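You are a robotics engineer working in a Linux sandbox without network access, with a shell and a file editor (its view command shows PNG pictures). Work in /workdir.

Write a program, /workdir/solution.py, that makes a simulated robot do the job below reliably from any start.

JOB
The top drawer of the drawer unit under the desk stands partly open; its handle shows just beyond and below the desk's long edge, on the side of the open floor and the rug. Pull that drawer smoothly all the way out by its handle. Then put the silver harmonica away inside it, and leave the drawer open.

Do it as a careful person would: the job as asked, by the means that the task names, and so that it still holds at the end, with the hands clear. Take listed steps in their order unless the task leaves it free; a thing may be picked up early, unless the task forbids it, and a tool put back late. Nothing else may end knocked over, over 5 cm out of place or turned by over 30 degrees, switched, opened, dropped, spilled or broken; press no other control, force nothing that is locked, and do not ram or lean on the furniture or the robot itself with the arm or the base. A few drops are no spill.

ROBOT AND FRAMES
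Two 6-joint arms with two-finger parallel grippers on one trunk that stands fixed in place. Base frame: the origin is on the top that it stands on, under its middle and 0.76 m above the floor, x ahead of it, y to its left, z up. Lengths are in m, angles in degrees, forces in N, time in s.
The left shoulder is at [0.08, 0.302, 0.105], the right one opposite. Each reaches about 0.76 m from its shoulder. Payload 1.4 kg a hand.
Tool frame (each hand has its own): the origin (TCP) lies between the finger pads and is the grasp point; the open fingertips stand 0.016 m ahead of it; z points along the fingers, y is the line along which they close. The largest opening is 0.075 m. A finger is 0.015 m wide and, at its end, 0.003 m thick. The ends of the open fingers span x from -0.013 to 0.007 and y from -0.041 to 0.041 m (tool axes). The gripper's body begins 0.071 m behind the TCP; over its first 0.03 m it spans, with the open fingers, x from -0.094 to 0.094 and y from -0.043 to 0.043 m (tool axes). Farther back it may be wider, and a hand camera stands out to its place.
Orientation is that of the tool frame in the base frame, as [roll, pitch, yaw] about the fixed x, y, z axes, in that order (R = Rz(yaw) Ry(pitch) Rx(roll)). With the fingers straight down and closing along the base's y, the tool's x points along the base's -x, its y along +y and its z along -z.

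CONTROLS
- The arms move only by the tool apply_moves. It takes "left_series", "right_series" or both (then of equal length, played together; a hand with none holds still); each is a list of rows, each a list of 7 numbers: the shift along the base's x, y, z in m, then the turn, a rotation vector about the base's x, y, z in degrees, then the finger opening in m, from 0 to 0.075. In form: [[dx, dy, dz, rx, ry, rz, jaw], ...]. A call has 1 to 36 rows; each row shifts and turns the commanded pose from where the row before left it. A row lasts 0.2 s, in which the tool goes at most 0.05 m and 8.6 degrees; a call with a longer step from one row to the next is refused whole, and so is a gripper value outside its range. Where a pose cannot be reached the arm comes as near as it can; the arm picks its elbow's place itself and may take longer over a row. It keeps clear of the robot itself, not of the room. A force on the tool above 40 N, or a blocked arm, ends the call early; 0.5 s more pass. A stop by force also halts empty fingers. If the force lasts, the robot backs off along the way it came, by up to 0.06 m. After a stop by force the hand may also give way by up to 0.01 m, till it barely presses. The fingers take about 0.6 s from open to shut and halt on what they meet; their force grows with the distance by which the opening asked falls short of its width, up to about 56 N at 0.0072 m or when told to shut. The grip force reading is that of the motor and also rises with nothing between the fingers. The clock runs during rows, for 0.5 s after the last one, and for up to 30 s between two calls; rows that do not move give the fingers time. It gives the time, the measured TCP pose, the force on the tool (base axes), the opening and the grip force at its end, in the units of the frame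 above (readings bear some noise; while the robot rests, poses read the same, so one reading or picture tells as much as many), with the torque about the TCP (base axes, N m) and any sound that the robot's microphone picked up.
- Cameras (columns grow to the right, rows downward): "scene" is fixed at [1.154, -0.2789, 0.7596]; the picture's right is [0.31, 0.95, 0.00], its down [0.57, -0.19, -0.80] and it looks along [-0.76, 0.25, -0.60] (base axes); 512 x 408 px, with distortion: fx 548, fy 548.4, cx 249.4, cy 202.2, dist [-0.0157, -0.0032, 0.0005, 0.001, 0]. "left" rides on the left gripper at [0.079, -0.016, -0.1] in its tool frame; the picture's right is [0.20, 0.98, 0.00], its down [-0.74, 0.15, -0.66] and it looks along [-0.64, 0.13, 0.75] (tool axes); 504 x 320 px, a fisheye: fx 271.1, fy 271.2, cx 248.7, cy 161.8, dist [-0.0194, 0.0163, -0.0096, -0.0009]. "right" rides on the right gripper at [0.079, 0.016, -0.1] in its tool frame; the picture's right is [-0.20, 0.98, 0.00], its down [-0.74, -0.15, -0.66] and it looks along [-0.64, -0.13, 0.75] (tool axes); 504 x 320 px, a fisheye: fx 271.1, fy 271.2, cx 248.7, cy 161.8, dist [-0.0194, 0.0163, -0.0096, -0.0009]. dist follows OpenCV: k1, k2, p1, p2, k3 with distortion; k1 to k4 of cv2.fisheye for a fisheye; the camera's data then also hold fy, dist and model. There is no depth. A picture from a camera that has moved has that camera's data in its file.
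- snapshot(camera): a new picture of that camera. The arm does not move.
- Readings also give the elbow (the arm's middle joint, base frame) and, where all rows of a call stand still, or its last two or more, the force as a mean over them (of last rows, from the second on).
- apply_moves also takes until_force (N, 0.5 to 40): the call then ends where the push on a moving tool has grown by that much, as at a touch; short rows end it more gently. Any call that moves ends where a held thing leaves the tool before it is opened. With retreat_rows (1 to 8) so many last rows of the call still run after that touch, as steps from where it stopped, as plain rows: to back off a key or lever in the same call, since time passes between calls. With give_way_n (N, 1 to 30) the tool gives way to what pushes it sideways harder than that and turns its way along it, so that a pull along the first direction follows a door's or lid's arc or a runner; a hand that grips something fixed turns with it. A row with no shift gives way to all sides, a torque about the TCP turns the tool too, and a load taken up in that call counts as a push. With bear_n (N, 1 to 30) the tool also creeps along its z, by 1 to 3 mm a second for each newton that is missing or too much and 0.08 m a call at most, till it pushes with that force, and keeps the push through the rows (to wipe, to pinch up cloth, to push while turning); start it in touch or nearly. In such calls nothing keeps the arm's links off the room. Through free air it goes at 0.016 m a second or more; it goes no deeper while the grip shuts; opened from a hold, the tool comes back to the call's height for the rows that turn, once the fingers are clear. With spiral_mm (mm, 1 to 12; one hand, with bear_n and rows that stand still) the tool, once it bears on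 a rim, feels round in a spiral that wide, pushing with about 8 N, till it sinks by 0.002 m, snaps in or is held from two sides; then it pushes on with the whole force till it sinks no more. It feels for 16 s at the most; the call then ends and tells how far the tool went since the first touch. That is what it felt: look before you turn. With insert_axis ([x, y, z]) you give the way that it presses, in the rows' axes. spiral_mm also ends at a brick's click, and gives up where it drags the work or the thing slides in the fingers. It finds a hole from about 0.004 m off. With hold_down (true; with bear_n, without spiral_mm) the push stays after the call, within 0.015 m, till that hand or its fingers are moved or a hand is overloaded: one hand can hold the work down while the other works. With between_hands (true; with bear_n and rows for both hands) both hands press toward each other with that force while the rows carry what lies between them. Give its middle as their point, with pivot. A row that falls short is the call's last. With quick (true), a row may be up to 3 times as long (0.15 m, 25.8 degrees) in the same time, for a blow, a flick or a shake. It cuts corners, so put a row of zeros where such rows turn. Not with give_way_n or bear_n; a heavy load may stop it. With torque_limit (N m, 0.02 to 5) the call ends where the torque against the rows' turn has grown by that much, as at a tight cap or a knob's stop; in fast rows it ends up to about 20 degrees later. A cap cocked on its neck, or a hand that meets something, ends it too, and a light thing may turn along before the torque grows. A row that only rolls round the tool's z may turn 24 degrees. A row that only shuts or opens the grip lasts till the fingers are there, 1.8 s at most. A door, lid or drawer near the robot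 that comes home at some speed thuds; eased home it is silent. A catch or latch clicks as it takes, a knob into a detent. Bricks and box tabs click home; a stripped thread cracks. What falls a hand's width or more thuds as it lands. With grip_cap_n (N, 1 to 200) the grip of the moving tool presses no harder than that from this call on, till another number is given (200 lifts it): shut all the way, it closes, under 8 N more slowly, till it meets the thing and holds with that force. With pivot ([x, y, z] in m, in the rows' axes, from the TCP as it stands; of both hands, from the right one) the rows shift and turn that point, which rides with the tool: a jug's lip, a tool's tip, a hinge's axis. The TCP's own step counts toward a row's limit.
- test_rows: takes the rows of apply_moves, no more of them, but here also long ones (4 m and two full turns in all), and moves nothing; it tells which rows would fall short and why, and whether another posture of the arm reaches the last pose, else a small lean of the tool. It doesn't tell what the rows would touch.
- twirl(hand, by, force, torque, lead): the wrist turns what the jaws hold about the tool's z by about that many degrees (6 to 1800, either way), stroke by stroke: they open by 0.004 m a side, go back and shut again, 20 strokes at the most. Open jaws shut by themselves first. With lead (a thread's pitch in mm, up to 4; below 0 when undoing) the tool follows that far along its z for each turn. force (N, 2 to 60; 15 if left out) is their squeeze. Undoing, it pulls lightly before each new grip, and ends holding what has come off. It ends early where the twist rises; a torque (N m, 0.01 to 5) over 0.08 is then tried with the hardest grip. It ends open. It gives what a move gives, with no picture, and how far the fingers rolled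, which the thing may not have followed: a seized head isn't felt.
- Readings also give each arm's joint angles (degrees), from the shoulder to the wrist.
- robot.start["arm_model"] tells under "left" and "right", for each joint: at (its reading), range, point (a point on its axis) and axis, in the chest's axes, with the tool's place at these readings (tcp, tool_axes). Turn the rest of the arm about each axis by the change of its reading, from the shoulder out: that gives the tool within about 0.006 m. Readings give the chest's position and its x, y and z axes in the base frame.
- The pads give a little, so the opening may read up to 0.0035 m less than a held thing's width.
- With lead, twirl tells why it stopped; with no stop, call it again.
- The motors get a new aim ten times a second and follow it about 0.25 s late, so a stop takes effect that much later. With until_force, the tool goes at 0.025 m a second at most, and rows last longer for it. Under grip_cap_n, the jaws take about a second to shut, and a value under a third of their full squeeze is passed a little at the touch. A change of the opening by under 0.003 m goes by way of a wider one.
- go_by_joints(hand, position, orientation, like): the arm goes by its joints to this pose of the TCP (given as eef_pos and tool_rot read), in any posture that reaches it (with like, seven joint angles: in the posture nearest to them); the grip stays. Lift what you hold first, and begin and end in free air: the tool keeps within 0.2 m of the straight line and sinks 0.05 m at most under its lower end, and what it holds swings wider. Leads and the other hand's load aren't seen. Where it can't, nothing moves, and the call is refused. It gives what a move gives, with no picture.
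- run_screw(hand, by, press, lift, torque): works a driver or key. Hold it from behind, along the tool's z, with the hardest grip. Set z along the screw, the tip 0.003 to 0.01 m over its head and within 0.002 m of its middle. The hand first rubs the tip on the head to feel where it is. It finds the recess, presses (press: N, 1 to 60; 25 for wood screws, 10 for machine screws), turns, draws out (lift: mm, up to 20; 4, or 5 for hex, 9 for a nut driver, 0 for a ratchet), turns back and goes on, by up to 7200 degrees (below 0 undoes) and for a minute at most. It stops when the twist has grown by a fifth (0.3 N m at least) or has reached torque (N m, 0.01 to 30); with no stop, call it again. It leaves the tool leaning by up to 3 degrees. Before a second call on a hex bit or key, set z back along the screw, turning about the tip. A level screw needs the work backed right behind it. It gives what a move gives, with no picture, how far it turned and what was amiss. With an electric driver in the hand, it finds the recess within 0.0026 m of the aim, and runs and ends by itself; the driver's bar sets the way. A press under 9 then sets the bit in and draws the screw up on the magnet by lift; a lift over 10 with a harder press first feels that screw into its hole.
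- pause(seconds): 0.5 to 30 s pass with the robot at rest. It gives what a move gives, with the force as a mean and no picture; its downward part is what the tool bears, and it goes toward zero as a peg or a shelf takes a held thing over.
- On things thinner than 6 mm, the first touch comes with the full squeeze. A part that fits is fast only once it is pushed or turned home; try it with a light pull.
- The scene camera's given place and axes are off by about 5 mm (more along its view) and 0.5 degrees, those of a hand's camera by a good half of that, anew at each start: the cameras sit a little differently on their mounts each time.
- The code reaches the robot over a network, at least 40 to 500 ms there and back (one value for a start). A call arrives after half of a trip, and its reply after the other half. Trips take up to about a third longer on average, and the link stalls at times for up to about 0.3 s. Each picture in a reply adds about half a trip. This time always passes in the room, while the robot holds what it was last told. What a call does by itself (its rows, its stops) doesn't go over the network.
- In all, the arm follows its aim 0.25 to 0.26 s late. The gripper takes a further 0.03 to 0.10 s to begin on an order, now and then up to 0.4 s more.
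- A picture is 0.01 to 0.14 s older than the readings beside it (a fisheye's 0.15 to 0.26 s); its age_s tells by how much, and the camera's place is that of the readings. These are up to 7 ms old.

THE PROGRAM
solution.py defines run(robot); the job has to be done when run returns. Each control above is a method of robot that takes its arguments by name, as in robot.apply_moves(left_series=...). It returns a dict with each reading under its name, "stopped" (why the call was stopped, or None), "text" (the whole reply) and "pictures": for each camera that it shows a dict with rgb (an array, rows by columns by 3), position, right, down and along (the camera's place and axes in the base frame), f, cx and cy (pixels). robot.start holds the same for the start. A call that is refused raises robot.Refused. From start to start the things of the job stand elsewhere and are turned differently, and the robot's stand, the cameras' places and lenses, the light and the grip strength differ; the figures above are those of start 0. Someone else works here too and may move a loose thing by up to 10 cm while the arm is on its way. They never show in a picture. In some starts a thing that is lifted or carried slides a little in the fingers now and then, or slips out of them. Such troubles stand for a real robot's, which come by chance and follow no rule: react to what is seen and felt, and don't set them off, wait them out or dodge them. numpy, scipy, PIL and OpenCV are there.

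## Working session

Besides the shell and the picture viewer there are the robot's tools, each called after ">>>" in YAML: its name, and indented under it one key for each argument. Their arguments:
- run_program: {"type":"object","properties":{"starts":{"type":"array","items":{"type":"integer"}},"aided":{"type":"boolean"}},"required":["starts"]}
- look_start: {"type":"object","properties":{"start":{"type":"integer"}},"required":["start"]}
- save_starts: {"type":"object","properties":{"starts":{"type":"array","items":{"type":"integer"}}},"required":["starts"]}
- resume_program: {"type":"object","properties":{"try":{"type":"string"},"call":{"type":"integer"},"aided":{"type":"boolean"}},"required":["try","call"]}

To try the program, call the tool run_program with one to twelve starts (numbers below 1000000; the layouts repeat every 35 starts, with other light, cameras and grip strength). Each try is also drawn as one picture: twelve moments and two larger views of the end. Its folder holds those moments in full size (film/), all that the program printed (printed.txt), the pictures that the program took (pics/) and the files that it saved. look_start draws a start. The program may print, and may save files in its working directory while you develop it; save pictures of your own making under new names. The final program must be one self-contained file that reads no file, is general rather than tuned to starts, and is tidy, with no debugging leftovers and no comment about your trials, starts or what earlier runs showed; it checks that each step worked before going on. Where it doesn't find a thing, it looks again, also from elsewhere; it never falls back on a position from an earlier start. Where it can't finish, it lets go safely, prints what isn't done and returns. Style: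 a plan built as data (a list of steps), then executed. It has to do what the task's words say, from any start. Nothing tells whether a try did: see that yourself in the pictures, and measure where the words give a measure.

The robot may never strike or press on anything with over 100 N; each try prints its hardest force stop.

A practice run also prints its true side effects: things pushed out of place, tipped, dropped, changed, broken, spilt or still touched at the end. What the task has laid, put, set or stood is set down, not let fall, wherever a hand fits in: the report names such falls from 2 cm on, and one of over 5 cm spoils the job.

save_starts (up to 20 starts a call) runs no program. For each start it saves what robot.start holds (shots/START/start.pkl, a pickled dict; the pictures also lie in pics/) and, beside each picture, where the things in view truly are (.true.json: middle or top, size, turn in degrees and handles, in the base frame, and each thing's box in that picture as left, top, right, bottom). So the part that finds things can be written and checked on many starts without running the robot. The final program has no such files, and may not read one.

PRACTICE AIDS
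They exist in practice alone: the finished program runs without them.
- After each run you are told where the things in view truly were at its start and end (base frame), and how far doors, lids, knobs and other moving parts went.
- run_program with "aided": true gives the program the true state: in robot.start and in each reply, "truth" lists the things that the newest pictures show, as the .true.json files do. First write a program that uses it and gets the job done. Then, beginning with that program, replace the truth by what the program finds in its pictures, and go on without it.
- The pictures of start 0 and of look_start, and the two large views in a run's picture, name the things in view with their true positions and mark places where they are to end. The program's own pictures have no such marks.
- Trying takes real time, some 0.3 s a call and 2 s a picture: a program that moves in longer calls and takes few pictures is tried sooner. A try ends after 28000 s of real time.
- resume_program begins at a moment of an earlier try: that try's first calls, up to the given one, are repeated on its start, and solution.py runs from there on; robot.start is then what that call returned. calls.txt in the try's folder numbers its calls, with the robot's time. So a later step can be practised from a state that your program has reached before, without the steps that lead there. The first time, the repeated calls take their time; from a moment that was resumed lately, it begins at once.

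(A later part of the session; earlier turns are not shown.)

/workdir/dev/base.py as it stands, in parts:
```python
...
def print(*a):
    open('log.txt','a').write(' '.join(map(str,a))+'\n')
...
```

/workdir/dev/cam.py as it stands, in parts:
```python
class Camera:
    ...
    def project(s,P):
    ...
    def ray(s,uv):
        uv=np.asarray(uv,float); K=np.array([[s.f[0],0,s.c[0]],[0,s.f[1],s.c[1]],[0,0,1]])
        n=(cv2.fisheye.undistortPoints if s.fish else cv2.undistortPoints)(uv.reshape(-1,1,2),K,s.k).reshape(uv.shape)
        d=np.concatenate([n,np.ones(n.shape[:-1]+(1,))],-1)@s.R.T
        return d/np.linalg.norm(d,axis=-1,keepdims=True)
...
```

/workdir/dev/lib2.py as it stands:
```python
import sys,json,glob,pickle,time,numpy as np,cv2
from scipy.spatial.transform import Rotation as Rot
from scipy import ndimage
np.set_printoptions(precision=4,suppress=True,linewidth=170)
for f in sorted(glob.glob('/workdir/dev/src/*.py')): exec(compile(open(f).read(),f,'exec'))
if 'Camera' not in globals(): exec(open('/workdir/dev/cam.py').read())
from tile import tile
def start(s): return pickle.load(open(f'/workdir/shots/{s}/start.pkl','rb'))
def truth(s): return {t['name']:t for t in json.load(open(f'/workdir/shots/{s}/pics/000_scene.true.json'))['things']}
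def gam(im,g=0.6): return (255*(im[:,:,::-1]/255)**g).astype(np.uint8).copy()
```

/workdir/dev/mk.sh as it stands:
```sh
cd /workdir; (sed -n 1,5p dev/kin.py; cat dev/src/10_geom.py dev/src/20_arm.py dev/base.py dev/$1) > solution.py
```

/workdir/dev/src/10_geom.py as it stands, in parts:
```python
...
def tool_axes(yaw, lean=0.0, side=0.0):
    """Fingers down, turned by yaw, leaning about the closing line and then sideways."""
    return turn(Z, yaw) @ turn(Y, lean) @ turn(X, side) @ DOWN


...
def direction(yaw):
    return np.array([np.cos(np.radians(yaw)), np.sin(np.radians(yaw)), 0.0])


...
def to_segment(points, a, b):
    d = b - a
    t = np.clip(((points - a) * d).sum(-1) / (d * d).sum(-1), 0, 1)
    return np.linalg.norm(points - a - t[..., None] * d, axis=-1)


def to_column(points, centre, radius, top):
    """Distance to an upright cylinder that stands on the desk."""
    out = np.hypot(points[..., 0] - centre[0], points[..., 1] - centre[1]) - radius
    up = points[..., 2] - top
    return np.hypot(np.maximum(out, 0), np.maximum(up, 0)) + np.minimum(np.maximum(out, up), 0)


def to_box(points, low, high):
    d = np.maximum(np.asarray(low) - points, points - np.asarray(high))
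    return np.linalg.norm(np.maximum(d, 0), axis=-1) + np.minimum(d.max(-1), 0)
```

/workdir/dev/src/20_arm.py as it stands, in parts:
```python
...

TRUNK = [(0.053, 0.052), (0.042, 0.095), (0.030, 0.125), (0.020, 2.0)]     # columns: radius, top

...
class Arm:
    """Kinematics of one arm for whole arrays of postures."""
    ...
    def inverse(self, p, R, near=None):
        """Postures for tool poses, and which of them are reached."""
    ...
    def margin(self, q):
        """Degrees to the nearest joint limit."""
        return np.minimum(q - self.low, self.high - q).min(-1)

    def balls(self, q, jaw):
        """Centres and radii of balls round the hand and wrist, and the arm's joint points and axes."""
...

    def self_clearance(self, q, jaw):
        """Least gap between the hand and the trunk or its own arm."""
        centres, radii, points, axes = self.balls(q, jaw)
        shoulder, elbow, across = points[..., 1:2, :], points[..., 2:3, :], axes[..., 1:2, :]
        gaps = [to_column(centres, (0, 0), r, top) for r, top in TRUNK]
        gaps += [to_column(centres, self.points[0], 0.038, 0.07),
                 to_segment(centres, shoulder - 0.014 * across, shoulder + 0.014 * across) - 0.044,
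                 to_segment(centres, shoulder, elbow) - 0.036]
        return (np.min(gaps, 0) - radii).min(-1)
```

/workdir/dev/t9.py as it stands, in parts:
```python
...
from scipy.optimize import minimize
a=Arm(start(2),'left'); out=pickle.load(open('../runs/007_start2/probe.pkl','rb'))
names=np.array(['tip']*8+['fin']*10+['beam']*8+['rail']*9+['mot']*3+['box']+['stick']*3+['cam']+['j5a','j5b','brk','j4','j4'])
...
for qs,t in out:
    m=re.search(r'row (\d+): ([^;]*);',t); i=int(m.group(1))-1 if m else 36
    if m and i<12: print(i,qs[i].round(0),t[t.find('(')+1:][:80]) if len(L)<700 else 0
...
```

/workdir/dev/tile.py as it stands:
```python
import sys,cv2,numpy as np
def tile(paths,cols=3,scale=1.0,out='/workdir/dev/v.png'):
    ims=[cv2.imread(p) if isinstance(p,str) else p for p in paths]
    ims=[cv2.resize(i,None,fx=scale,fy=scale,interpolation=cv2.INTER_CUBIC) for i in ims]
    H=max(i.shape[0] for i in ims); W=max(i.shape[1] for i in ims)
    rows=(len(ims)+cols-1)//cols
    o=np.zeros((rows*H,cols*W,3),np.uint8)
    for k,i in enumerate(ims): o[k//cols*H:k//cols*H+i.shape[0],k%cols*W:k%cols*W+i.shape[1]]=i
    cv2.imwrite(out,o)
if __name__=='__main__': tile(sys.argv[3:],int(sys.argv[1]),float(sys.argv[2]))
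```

View /workdir/dev/v.png

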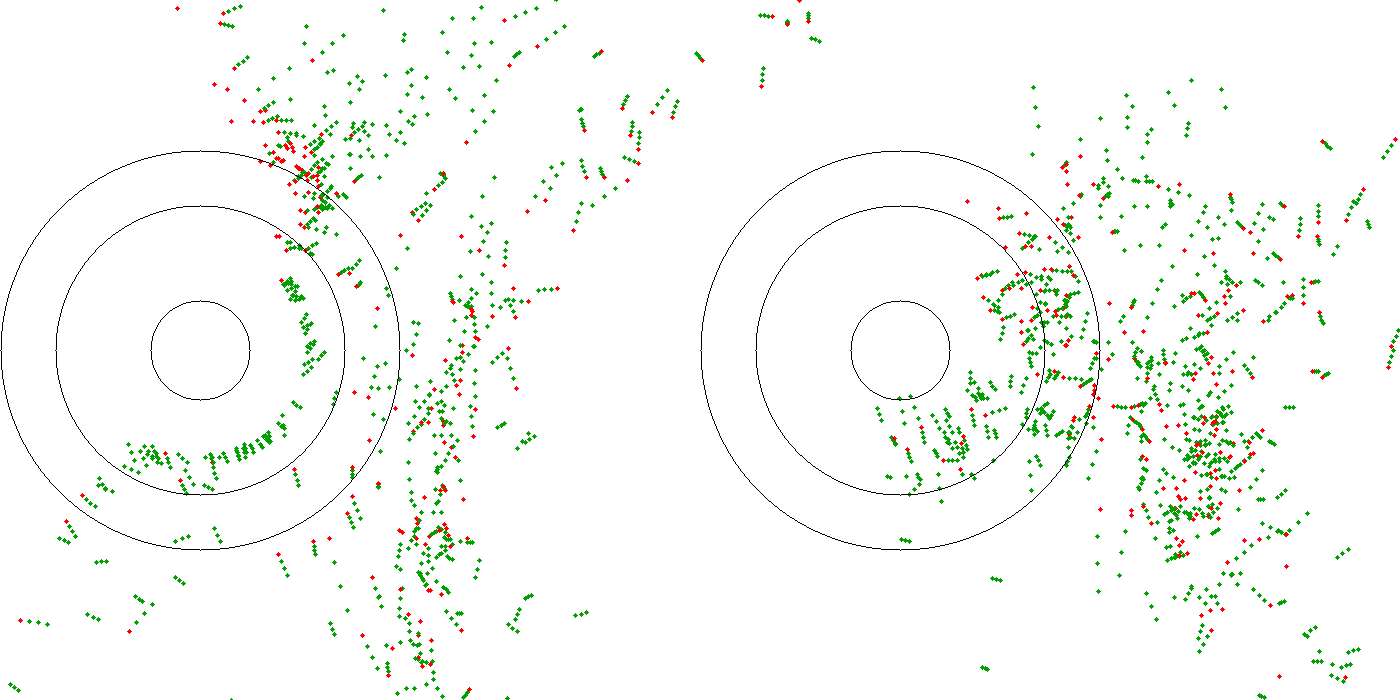

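```bash
cd /workdir/dev; cat > t10.py <<'E'
from lib2 import *
import re
a=Arm(start(2),'left'); out=pickle.load(open('../runs/007_start2/probe.pkl','rb'))
free=[];bad=[]
for qs,t in out:
    m=re.search(r'row (\d+): ([^;]*);',t); i=int(m.group(1))-1 if m else 36
    free+=list(qs[:max(i-1,0)])
    if m: bad.append(qs[i])
free=np.array(free); bad=np.array(bad)
Cf,r,P,A=a.balls(free,0.06); Cb,_,_,_=a.balls(bad,0.06)
ims=[]
for z in(0.04,0.08,0.11,0.14,0.18,0.22,0.26,0.30):
    im=np.full((380,380,3),255,np.uint8); S=1200
    for C,col in((Cb,(0,0,255)),(Cf,(0,170,0))):
        rr=r**2-(C[...,2]-z)**2
        for c,q in zip(C[rr>0],np.sqrt(rr[rr>0])): cv2.circle(im,(int(c[1]*S+100),int(c[0]*S+220)),int(q*S),col,-1)
    cv2.circle(im,(100,220),int(0.02*S),(0,0,0)); cv2.circle(im,(100,220),int(0.053*S),(0,0,0)); cv2.putText(im,str(z),(5,15),0,0.5,(0,0,0)); ims.append(im)
tile(ims,4,1)
E
python3 t10.py
```

```text
(no output)
```

View /workdir/dev/v.png

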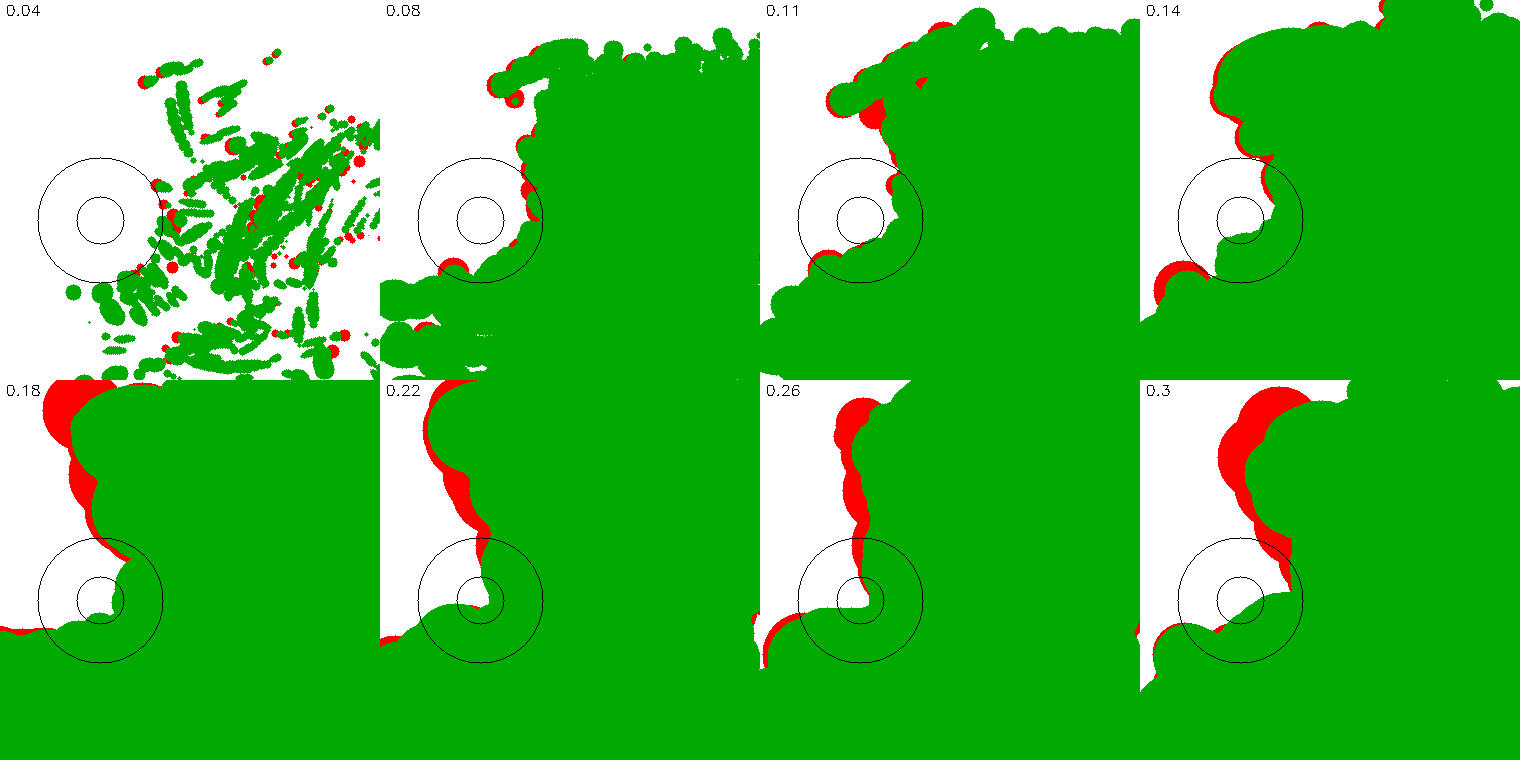

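```bash
cd /workdir/dev; cat > t11.py <<'E'
from lib2 import *
from scipy.optimize import least_squares
obs=[]
for s in range(25):
    c=Camera(start(s)['pictures']['scene']); im=cv2.GaussianBlur(c.rgb.astype(np.float32),(0,0),0.8)
    im=im/np.mean(im,(0,1))*np.array([1.28,1,0.87])
    for z in np.arange(0.13,0.5,0.02):
        u,v=c.project([0,0,z]); 
        if v<3: continue
        row=im[int(v),int(u)-35:int(u)+35]; b=(row[:,2]/row[:,1]>1.12)&(row[:,2]/row[:,0]>1.0)
        l,n=ndimage.label(b)
        if n==0: continue
        k=np.argmax(np.bincount(l)[1:])+1; i=np.where(l==k)[0]
        w=len(i)/c.f[0]*np.linalg.norm(c.pos-[0,0,z])
        if 0.02<w<0.05: obs.append((s,c,int(u)-35+i.mean(),int(v),w))
print(len(obs),np.median([o[4] for o in obs]))
def res(x):
    out=[]
    for s,c,u,v,w in obs:
        d=c.ray([u,v]); a=np.array([x[0],x[1],0.1]); e=np.array([x[2],x[3],1]); n=np.cross(d,e); out.append((c.pos-a)@n/np.linalg.norm(n))
    return np.array(out)
r=least_squares(res,[0,0,0,0],loss='soft_l1',f_scale=0.005); print(r.x,np.std(r.fun))
E
python3 t11.py
```

```text
246 0.024487525573897852
[ 0.0082 -0.0004 -0.3968  0.0043] 0.00510073188748346
```

```bash
cd /workdir/dev; cat > t12.py <<'E'
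from lib2 import *
import re
from scipy.optimize import differential_evolution
ims=[]
for s in(9,15,0,24,2,20):
    c=Camera(start(s)['pictures']['scene']); im=cv2.resize(gam(c.rgb),None,fx=2,fy=2,interpolation=cv2.INTER_CUBIC)
    z=np.linspace(0.05,0.6,10)
    for sl,col in((-0.397,(0,255,0)),(-0.25,(0,255,255))):
        P=np.stack([0.008+sl*(z-0.1),0*z,z],-1); cv2.polylines(im,[(c.project(P)*2+0.5).astype(np.int32)],False,col)
    u=int(c.project([0,0,0.1])[0]*2); ims.append(im[:380,u-100:u+100])
tile(ims,6,1.2)
a=Arm(start(2),'left'); out=pickle.load(open('../runs/007_start2/probe.pkl','rb'))
names=np.array(['tip']*8+['fin']*10+['beam']*8+['rail']*9+['mot']*3+['box']+['stick']*3+['cam']+['j5a','j5b','brk','j4','j4'])
def gapsof(q):
    centres,radii,points,axes=a.balls(q,0.06)
    shoulder, elbow, across = points[..., 1:2, :], points[..., 2:3, :], axes[..., 1:2, :]
    gaps = [to_column(centres, (0, 0), r, top) for r, top in TRUNK[:3]]+[to_segment(centres,np.array([0.008,0,0.1]),np.array([0.008-0.397*0.6,0,0.7]))-0.017]
    gaps += [to_column(centres, a.points[0], 0.038, 0.07),to_segment(centres, shoulder - 0.014 * across, shoulder + 0.014 * across) - 0.044,to_segment(centres, shoulder, elbow) - 0.036]
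    return np.array(gaps)-radii
obs=['T0','T1','T2','pole','base','shoulder','upper']; res={}
for qs,t in out:
    m=re.search(r'row (\d+): ([^;]*);',t); i=int(m.group(1))-1 if m else 35
    g=gapsof(qs[i]); k,j=np.unravel_index(g.argmin(),g.shape)
    res.setdefault((obs[k],str(names[j])),[]).append(('' if m else '<')+f'{g.min()*1000:.0f}')
for k in sorted(res): print(k,' '.join(sorted(res[k],key=lambda s:float(s.strip('<*')))))
E
python3 t12.py
```

```text
('T0', 'fin') <-8 -5 <-4 <-4
('T0', 'tip') -6 -5 <-4 <1 <16
('T1', 'beam') -15 <-15 -14 -12 -9 -7 <-5 <-3 <2 <8 <11
('T1', 'fin') <-15 <-15 -7 -5 <14
('T1', 'rail') <-15
('T2', 'beam') <-16 <-15 <-14 -13 <-10 -5 <-4 <-4 <-2 -2 <-2 <1 <9 <9
('T2', 'cam') <-4 <-3 <-0
('T2', 'fin') <-7
('T2', 'rail') -11 <-9 -8
('pole', 'beam') <-5 <-4 <2 4 <5 6 <10
('pole', 'cam') <-0
('pole', 'j4') -20 -10 -7 -7 -7 -6 -6 -4
('pole', 'j5b') -23 -23 -20 <-17 -17 -16 -16 <-15 <-15 -14 -14 -13 -13 -12 -12 <-11 -11 <-10 <-10 -9 -9 -9 -8 -8 <-7 -7 -7 -6 -6 -6 -6 -5 -5 -4 -4 <-4 -4 -4 -3 -3 -3 -2 -2 -2 -2 -2 -2 -2 -2 -2 -2 -1 -1 -1 -1 -1 <-0 -0 <-0 5 <6 <9 12 <13 <14 18 19 <20 <21 <27
('shoulder', 'beam') <-15 <-15 <-15 <-15 <-15 <-15 <-15 <-15 <-15 <-10 -6 -5 <-4 <-3 -3 -3 -2 -2 -2 -1 -1 -0 1 1 2 2 2 3 4 6 8 8 8 9 10 11 12 12 12 13 13 13 14 14 14 15 16 16 16 16 16 17 17 18 18 19 19 19 20 21 22 23 27 28
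('shoulder', 'cam') <-16 -15 <-15 -9 <-8 -8 -8 -7 -6 <-3
('shoulder', 'fin') <-15 <-15 <-15 <-15 <-15 <-15 -6 <-4 -3 -2 -2 -2 -1 -1 -1 -1 -1 -1 0 0 -0 -0 0 -0 -0 1 1 1 1 1 1 1 1 1 2 2 2 2 2 2 3 4 4 6 7 7 8 8 9 11 11 11 12 14 14 17 18 18 22 22 22 22 25
('shoulder', 'rail') <-15
('upper', 'cam') <-17 <-17 <-16 <-16 <-16 -15 <-15 <-15 <-15 -15 -11 -11 -10 -10 -10 -9 -9 -8 -7 -7 -6 -5 -4 -4 -0 0 1 1 <22
```

View /workdir/dev/v.png

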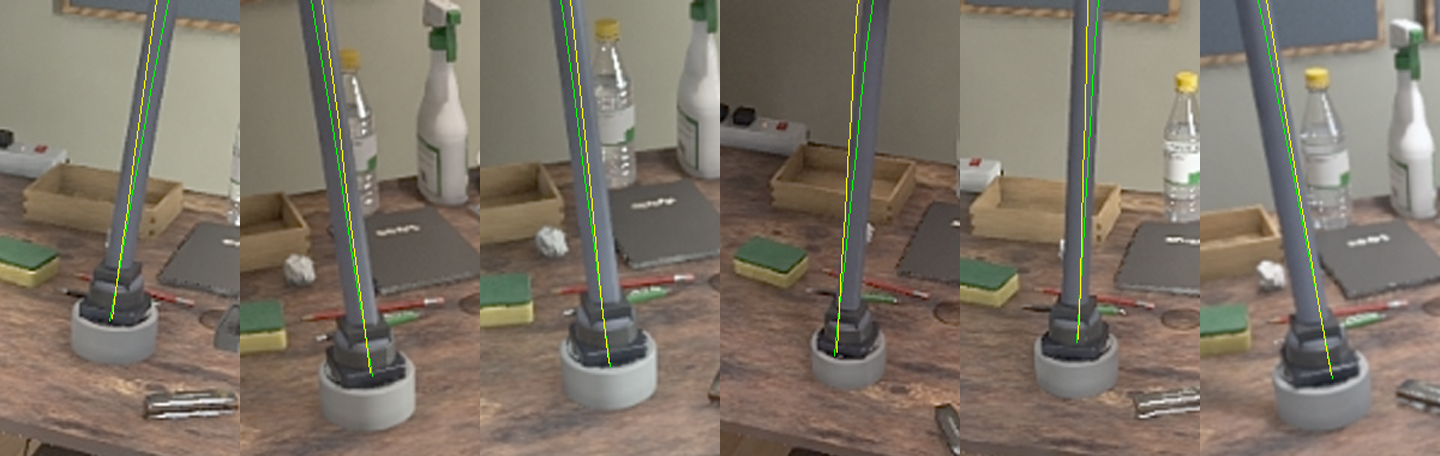

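```bash
cd /workdir/dev; cat > t13.py <<'E'
from lib2 import *
import re
from scipy.optimize import least_squares
a=Arm(start(2),'left'); out=pickle.load(open('../runs/007_start2/probe.pkl','rb'))
names=np.array(['tip']*8+['fin']*10+['beam']*8+['rail']*9+['mot']*3+['box']+['stick']*3+['cam']+['j5a','j5b','brk','j4','j4'])
F=[];B=[]
for qs,t in out:
    m=re.search(r'row (\d+): ([^;]*);',t); i=int(m.group(1))-1 if m else 36
    F.append(qs[max(i-2,0)])
    if m: B.append(qs[i])
def prep(q):
    C,r,P,A=a.balls(np.array(q),0.06)
    trunk=(np.min([to_column(C,(0,0),rr,top) for rr,top in TRUNK[:3]]+[to_segment(C,np.array([0.008,0,0.1]),np.array([-0.23,0,0.7]))-0.017],0)-r).min(-1)
    n=A[:,1]; rad=np.cross(n,Z); up=P[:,2]-P[:,1]; up/=np.linalg.norm(up,axis=1)[:,None]
    d=C-P[:,1:2]
    L1=np.stack([(d*v[:,None]).sum(-1) for v in(rad,n,np.tile(Z,(len(n),1)))],-1)
    L2=np.stack([(d*v[:,None]).sum(-1) for v in(np.cross(n,up),n,up)],-1)
    return trunk,L1,L2,r
f=prep(F); b=prep(B); keep=b[0]>0.008; b=(b[0][keep],b[1][keep],b[2][keep],b[3])
im=np.full((500,1500,3),255,np.uint8)
for (T,L1,L2,r),col in((b,(0,0,255)),(f,(0,170,0))):
    for k in range(len(T)):
        for j in np.argsort(np.linalg.norm(L1[k],axis=1)-r)[:(2 if col[2] else 12)]:
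            p=L1[k,j]; S=1800
            if abs(p[1])<0.04: cv2.circle(im,(int(p[0]*S+150),int(250-p[2]*S)),int(r[j]*S),col,1)
            if abs(p[2])<0.035: cv2.circle(im,(int(p[0]*S+650),int(250-p[1]*S)),int(r[j]*S),col,1)
for o in(150,650): cv2.circle(im,(o,250),int(0.044*1800),(0,0,0))
cv2.imwrite('v.png',im[:,:1000])
for k in range(len(b[0])):
    j=np.argmin(np.linalg.norm(b[1][k],axis=1)-b[3])
    g=np.linalg.norm(b[1][k,j])-b[3][j]
    if g>0.064 and names[j]!='cam': print(names[j],(b[1][k,j]*1000).round(),np.array(B)[keep][k].round())
E
python3 t13.py | head -40
```

```text
fin [78. 15. -1.] [121. -21. 136.  69.  93.  34.]
fin [78. 12.  6.] [118. -21. 135.  71.  90.  29.]
beam [ 74. -16.  26.] [ 76. -27. 139.  72.  81.  66.]
fin [ 73. -18.   7.] [ 90. -20. 135.  73.  89.  58.]
beam [ 72. -15.  30.] [ 73. -28. 137.  69.  90.  57.]
fin [79. 22.  6.] [ 37. -26. 136.  73.  83.   1.]
beam [75.  1. 30.] [102. -31. 138.  72.  98.  85.]
fin [ 77. -22.   6.] [ 82. -23. 136.  72.  91.  65.]
fin [ 76. -31.   5.] [ 53. -23. 136.  71.  86.  64.]
beam [ 73. -18.  30.] [ 87. -29. 137.  70.  91.  63.]
fin [ 95.  18. -21.] [117.  -6. 134.  67.  91.  25.]
fin [ 74. -20.   6.] [ 81. -27. 137.  71.  91.  64.]
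beam [ 75. -22.  31.] [ 72. -30. 137.  70.  93.  71.]
beam [ 70. -27.  24.] [ 86. -31. 140.  68.  88.  67.]
beam [ 81. -34.  25.] [ 66. -23. 137.  69.  86.  69.]
beam [80. 23.  7.] [127. -20. 140.  65.  95.  30.]
beam [ 71. -27.  22.] [ 92. -24. 138.  69.  87.  64.]
beam [77. -4. 18.] [108. -20. 137.  68.  90.  48.]
beam [77. -3. 31.] [ 62. -32. 139.  71.  94.  81.]
beam [ 78. -10.  31.] [ 77. -28. 137.  72.  92.  87.]
beam [ 82. -19.  25.] [ 75. -26. 137.  68.  91.  64.]
```

View /workdir/dev/v.png

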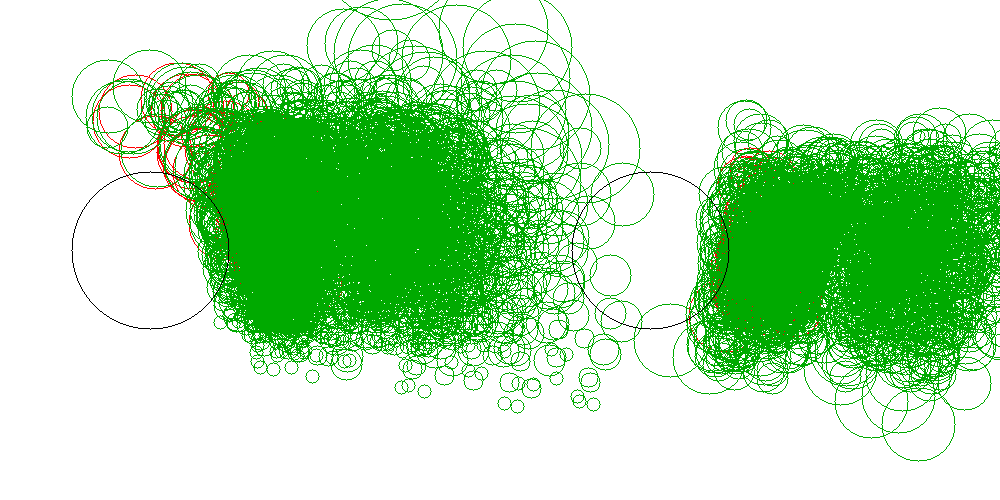

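```bash
cd /workdir/dev; cat >> t13.py <<'E'
print('---')
def gaps(q,x):
    C,r,P,A=a.balls(np.array(q),0.06); d=np.abs(C-[0.06,0.3,0])
    sh,el,n=P[:,1:2],P[:,2:3],A[:,1:2]
    # tent: half width x0, half length x1 at z=0, falling to x2 at height x3
    nrm=np.array([x[3],x[1]-x[2]]); nrm=nrm/np.linalg.norm(nrm)
    s=(d[...,1]-x[1])*nrm[0]+d[...,2]*nrm[1]
    e=np.stack([d[...,0]-x[0],s,d[...,2]-x[3]],-1); tent=np.linalg.norm(np.maximum(e,0),axis=-1)+np.minimum(e.max(-1),0)
    g=np.array([tent,to_segment(C,sh-0.014*n,sh+0.014*n)-x[4],to_segment(C,sh,el)-x[5]])-r
    return g.min(-1)
Bk=np.array(B)[keep]
def res(x): return np.r_[gaps(Bk,x).min(0)+0.002,np.minimum(gaps(F,x).min(0)+0.002,0)]*1000
r=least_squares(res,[0.036,0.1,0.036,0.067,0.036,0.03],loss='soft_l1',x_scale=0.01); print(r.x); print(np.sort(r.fun[:len(Bk)]).round()); print(np.sort(r.fun[len(Bk):]).round()[:30]); print(np.bincount(gaps(Bk,r.x).argmin(0)))
E
python3 t13.py | sed -n '/---/,$p'
```

```text
---
[ 0.042  -0.2848  0.1016  0.0587  0.0422  0.0274]
[-11.  -6.  -5.  -5.  -5.  -5.  -5.  -4.  -4.  -4.  -4.  -3.  -3.  -3.  -2.  -2.  -2.  -2.  -2.  -2.  -2.  -2.  -2.  -1.  -1.  -1.  -1.  -1.  -1.  -1.  -1.  -1.  -0.
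  -0.  -0.  -0.  -0.  -0.  -0.  -0.  -0.  -0.   0.   0.   0.   0.   0.   0.   0.   0.   0.   0.   0.   0.   0.   0.   1.   1.   1.   1.   1.   1.   1.   1.   1.   1.
   1.   1.   1.   1.   1.   1.   1.   1.   1.   1.   1.   1.   1.   1.   1.   1.   1.   2.   2.   2.   2.   2.   2.   2.   2.   2.   2.   2.   2.   2.   2.   2.   2.
   3.   3.   3.   3.   3.   3.   3.   3.   3.   3.   3.   3.   3.   3.   3.   4.   4.   4.   4.   4.   4.   4.   4.   5.   5.   5.   5.   5.   5.   5.   6.   6.   6.
   6.   6.   7.   8.]
[-10. -10. -10. -10. -10. -10. -10. -10. -10. -10. -10. -10. -10. -10. -10. -10. -10.  -9.  -9.  -8.  -6.  -5.  -4.  -4.  -4.  -3.  -3.  -2.  -2.  -2.]
[81 45 10]
```

```bash
cd /workdir/dev; python3 - <<'E'
s=open('t13.py').read()
s=s.replace("e=np.stack([d[...,0]-x[0],s,d[...,2]-x[3]],-1)","e=np.stack([d[...,0]-x[0],d[...,1]-x[1],d[...,2]-x[3]],-1)")
open('t13.py','w').write(s)
E
python3 t13.py | sed -n '/---/,$p'
```

```text
---
[0.0368 0.1068 0.0264 0.0589 0.0432 0.0277]
[-12.  -8.  -7.  -6.  -6.  -5.  -5.  -5.  -5.  -5.  -5.  -4.  -4.  -4.  -4.  -3.  -3.  -3.  -3.  -3.  -2.  -2.  -2.  -2.  -2.  -2.  -1.  -1.  -1.  -1.  -1.  -1.  -1.
  -1.  -0.  -0.  -0.  -0.  -0.  -0.  -0.  -0.  -0.  -0.   0.   0.   0.   0.   0.   0.   0.   0.   0.   0.   0.   0.   0.   0.   0.   1.   1.   1.   1.   1.   1.   1.
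   1.   1.   1.   1.   1.   1.   1.   1.   1.   1.   1.   1.   1.   1.   1.   1.   1.   1.   2.   2.   2.   2.   2.   2.   2.   2.   2.   2.   2.   2.   2.   2.   2.
   2.   2.   3.   3.   3.   3.   3.   3.   3.   3.   3.   4.   4.   4.   4.   4.   4.   4.   4.   4.   4.   4.   4.   4.   4.   4.   5.   5.   5.   5.   5.   6.   6.
   6.   7.   9.  10.]
[-14. -13. -11. -11. -11. -11. -11. -11. -11. -11. -11. -11. -11. -11. -11. -11. -11. -11. -10. -10. -10.  -9.  -9.  -7.  -7.  -4.  -4.  -3.  -3.  -2.]
[72 52 12]
```

```bash
cd /workdir/dev; python3 - <<'E'
s=open('src/20_arm.py').read()
s=s.replace("TRUNK = [(0.053, 0.052), (0.042, 0.095), (0.030, 0.125), (0.020, 2.0)]     # columns: radius, top",
"""TRUNK_FOOT = [(0.053, 0.052), (0.040, 0.095), (0.026, 0.125)]       # columns: radius, top
MAST = (np.array([0.008, 0.0, 0.1]), np.array([-0.23, 0.0, 0.7]), 0.018)      # ends and radius
ARM_FOOT = np.array([0.037, 0.107, 0.06])       # half sizes and top of the box round an arm's foot""")
i=s.index("    def self_clearance")
s=s[:i]+'''    def self_clearance(self, q, jaw):
        """Least gaps of the hand to the trunk and the arms' feet and shoulders, and of the forearm to the mast."""
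        centres, radii, points, axes = self.balls(q, jaw)
        shoulder, elbow, across = points[..., 1:2, :], points[..., 2:3, :], axes[..., 1:2, :]
        foot = self.points[0] * [1, 1, 0]
        gaps = [to_column(centres, (0, 0), r, top) for r, top in TRUNK_FOOT]
        gaps += [to_segment(centres, *MAST[:2]) - MAST[2],
                 to_segment(centres, shoulder - 0.014 * across, shoulder + 0.014 * across) - 0.043,
                 to_segment(centres, shoulder, elbow) - 0.03]
        for side in (1, -1):
            middle = foot * [1, side, 1]
            gaps.append(to_box(centres, middle - ARM_FOOT, middle + ARM_FOOT) + 0.004)
        gaps.append(to_column(centres, foot * [1, -1, 1], 0.075, 2.0))
        forearm = elbow + np.linspace(0, 1, 9)[:, None] * (points[..., 3:4, :] - elbow)
        return np.minimum((np.min(gaps, 0) - radii).min(-1),
                          to_segment(forearm, *MAST[:2]).min(-1) - MAST[2] - 0.04)

'''
open('src/20_arm.py','w').write(s)
E
cat > t14.py <<'E'
from lib2 import *
st=start(0); arms={h:Arm(st,h) for h in('left','right')}
G=np.array(np.meshgrid([0,180],[-10,0,10],np.arange(-30,41,10),[-15,-8,0,8,15],[-0.03,-0.015,0,0.015,0.03],indexing='ij')).reshape(5,-1).T
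def best(h,c,yaw):
    a=arms[h]; R=tool_axes(yaw+G[:,0]+G[:,1],G[:,2],G[:,3]); p=np.array([c[0],c[1],0.008])+G[:,4:5]*direction(yaw)-0.01*R[:,:,2]
    q,ok=a.inverse(p,R); ok&=(a.margin(q)>3)&(q[:,2]>22)
    cl=np.where(ok,a.self_clearance(q,0.06),-1)
    out=''
    for sel in((G[:,1]==0)&(G[:,3]==0)&(abs(G[:,4])<0.02),(G[:,1]==0)&(abs(G[:,3])<9),np.ones(len(G),bool)):
        i=np.argmax(np.where(sel,np.minimum(cl,0.03)-1e-5*(abs(G[:,1:4]).sum(1)+abs(G[:,4])*500),-2)); out+=f'{cl[i]*1000:5.0f} {G[i,1]:3.0f}{G[i,2]:4.0f}{G[i,3]:4.0f}{G[i,4]*1000:4.0f} |'
    return out
t=time.time()
for s in range(25):
    h=truth(s)['harmonica']; print(f'{s:2d}',f"{h['centre'][0]:6.3f} {h['centre'][1]:.3f} {h['yaw']:4.0f}",'L',best('left',h['centre'],h['yaw']),'R',best('right',h['centre'],h['yaw'])[:24])
print(time.time()-t)
E
python3 t14.py
```

```text
 0  0.036 0.125  -35 L    21   0 -10   0   0 |   29   0  40  -8  30 |   31 -10   0 -15  30 | R    19   0 -30   0  15 | 
 1  0.106 0.051 -178 L    33   0  20   0   0 |   33   0  20   0   0 |   33   0  20   0   0 | R    33   0  20   0   0 | 
 2  0.044 0.133  -65 L    14   0 -10   0 -15 |   15   0 -30   0  30 |   25  10   0 -15  15 | R    22   0 -30   0   0 | 
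 3 -0.011 0.113  129 L    30   0   0   0   0 |   31   0   0   0  30 |   31   0   0   0  30 | R    15   0 -20   0   0 | 
 4  0.020 0.113  -59 L    12   0 -30   0   0 |   15   0 -30  -8   0 |   22  10  10 -15   0 | R    16   0 -20   0 -15 | 
 5  0.019 0.136 -124 L   -10   0 -10   0  15 |   -2   0  10   8 -15 |   11 -10 -30 -15   0 | R    -7   0 -10   0  15 | 
 6  0.028 0.134   70 L    -9   0 -10   0 -15 |   -5   0 -10  -8 -15 |   13  10 -30  15 -30 | R   -24   0 -20   0  15 | 
 7  0.058 0.114  -84 L    -3   0 -20   0  15 |    3   0  10  -8 -30 |   15  10 -20  15 -30 | R    23   0 -20   0   0 | 
 8 -0.057 0.254 -147 L    30   0  30   0   0 |   40   0  20   0  30 |   40   0  20   0  30 | R     7   0  40   0  15 | 
 9  0.110 0.131  122 L    32   0   0   0 -15 |   32   0   0   0 -15 |   32   0   0   0 -15 | R    38   0 -20   0 -15 | 
10  0.030 0.187  -91 L    -8   0  10   0   0 |    5   0  10  -8  30 |   15  10 -10  15  30 | R    -4   0 -30   0  15 | 
11  0.085 0.157  -35 L    24   0  10   0  15 |   33   0   0   0  30 |   33   0   0   0  30 | R    24   0  10   0  15 | 
12 -0.017 0.171    3 L    31   0  10   0 -15 |   34   0   0  -8   0 |   34   0   0  -8   0 | R    -1   0 -10   0   0 | 
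13  0.114 0.165   26 L    14   0  20   0  15 |   30   0  40   8  30 |   33 -10  10   0  30 | R     5   0   0   0  15 | 
14  0.098 0.160   16 L     4   0  10   0  15 |   21   0  40   8  30 |   29 -10  40  15  30 | R    -3   0   0   0  15 | 
15  0.065 0.166 -144 L    -3   0  20   0   0 |    6   0  10   8  30 |   13 -10  40   8  30 | R    -3   0 -30   0  15 | 
16  0.072 0.117  -56 L    26   0   0   0 -15 |   30   0   0  -8   0 |   30   0   0  -8   0 | R    25   0 -20   0  15 | 
17 -0.025 0.211  151 L    22   0  10   0  15 |   31   0   0  -8  30 |   31   0   0 -15  15 | R   -17   0 -10   0 -15 | 
18  0.028 0.178 -136 L    10   0  20   0   0 |   13   0  40   8   0 |   27 -10  30   8  30 | R     2   0 -30   0  15 | 
19 -0.034 0.137   16 L    37   0   0   0   0 |   37   0   0   0   0 |   37   0   0   0   0 | R    11   0  40   0 -15 | 
20  0.054 0.114 -139 L    16   0 -30   0  15 |   22   0 -30  -8   0 |   30  10 -20 -15 -15 | R   -12   0 -30   0  15 | 
21 -0.032 0.169  171 L    41   0   0   0   0 |   41   0   0   0   0 |   41   0   0   0   0 | R     2   0 -20   0  15 | 
22  0.098 0.044   71 L    15   0 -30   0  15 |   35   0 -30  -8  30 |   35 -10  20  15   0 | R    31   0   0   0  15 | 
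23 -0.019 0.121  -94 L    20   0 -30   0  15 |   28   0 -30   8   0 |   32   0 -20  15 -15 | R   -13   0   0   0   0 | 
24  0.098 0.178 -146 L    -7   0  20   0 -15 |    8   0  40   8 -30 |   15 -10  40  15 -30 | R   -23   0 -30   0  15 | 
4.368951320648193
```

```bash
cd /workdir/dev; cat > t15.py <<'E'
from lib2 import *
st=start(0); a=Arm(st,'left')
G=np.array(np.meshgrid([0,180],[-40,-30,-20,-10,0,10,20,30,40],np.arange(-40,41,10),[-12,-6,0,6,12],[-0.035,-0.025,-0.012,0,0.012,0.025,0.035],indexing='ij')).reshape(5,-1).T
def best(c,yaw):
    R=tool_axes(yaw+G[:,0]+G[:,1],G[:,2],G[:,3]); p=np.array([c[0],c[1],0.008])+G[:,4:5]*direction(yaw)-0.01*R[:,:,2]
    q,ok=a.inverse(p,R); ok&=(a.margin(q)>3)&(q[:,2]>22)
    cl=np.where(ok,a.self_clearance(q,0.052),-1)
    out=''
    for dv,sd in((0,0),(0,12),(10,6),(10,12),(20,0),(20,6),(40,0)):
        sel=(abs(G[:,1])<=dv)&(abs(G[:,3])<=sd)
        i=np.argmax(np.where(sel,np.minimum(cl,0.03)-1e-5*(abs(G[:,1:4]).sum(1)+abs(G[:,4])*500),-2)); out+=f'{cl[i]*1000:3.0f} {G[i,1]:3.0f}{G[i,2]:4.0f}{G[i,3]:4.0f}{G[i,4]*1000:4.0f}|'
    return out
for s in (2,4,5,6,7,10,14,15,18,24):
    h=truth(s)['harmonica']; print(f'{s:2d}',best(h['centre'],h['yaw']))
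E
python3 t15.py
```

```text
 2  21   0 -40   0  35| 21   0 -40   0  35| 27  10 -30  -6  35| 27  10  10 -12   0| 27  20   0   0   0| 29  20  20  -6   0| 31  40   0   0  12|
 4  20   0 -40   0  12| 21   0 -30 -12  12| 23 -10 -40   0  12| 24  10  30 -12  12| 25 -20 -40   0  12| 26 -20 -40   6  12| 30  40  40   0 -12|
 5  -6   0 -20   0  35| -0   0  10  12 -12|  3 -10  20   6 -35|  8 -10 -30 -12   0|  9 -20 -20   0  12| 14 -20 -20  -6   0| 26  40 -30   0  35|
 6  -4   0 -20   0 -35|  1   0 -20 -12 -35|  3  10 -20   6 -35|  9  10 -30  12 -35|  9  20 -30   0 -35| 21  20 -40   6 -35| 29  30 -40   0 -35|
 7  -1   0  10   0 -35|  9   0  10 -12 -35| 15  10 -30   6   0| 17  10 -30  12 -12| 22  20 -40   0  12| 22  20 -40   0  12| 30  40   0   0 -12|
10  -7   0   0   0  35|  3   0  20 -12  12|  7  10  10  -6  25| 11  10 -20  12  35| 12  20   0   0  25| 12  20 -10   6  35| 16  40  10   0  35|
14  25   0  10   0  35| 28   0  40  12  35| 30 -10  10   6  35| 30 -10  10  12  35| 34 -20  10   0  35| 34 -20  10   0  35| 35 -30   0   0  35|
15   6   0 -10   0  35| 10   0 -10  -6  35| 17 -10  20   6  35| 19 -10  40  12  35| 19 -20  40   0  35| 19 -20  40   0  35| 19 -20  40   0  35|
18  10   0  20   0   0| 19   0  20  12  35| 29 -10  20   6  35| 32 -10  30  12  35| 32 -20  20   0  35| 32 -20  20   0  35| 32 -20  20   0  35|
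24  12   0  30   0 -35| 15   0  40  12 -35| 18 -10  40   6 -35| 20 -10  40  12 -35| 21 -20  20   0 -35| 22 -20  40   6 -35| 31 -40  10   0 -35|
```

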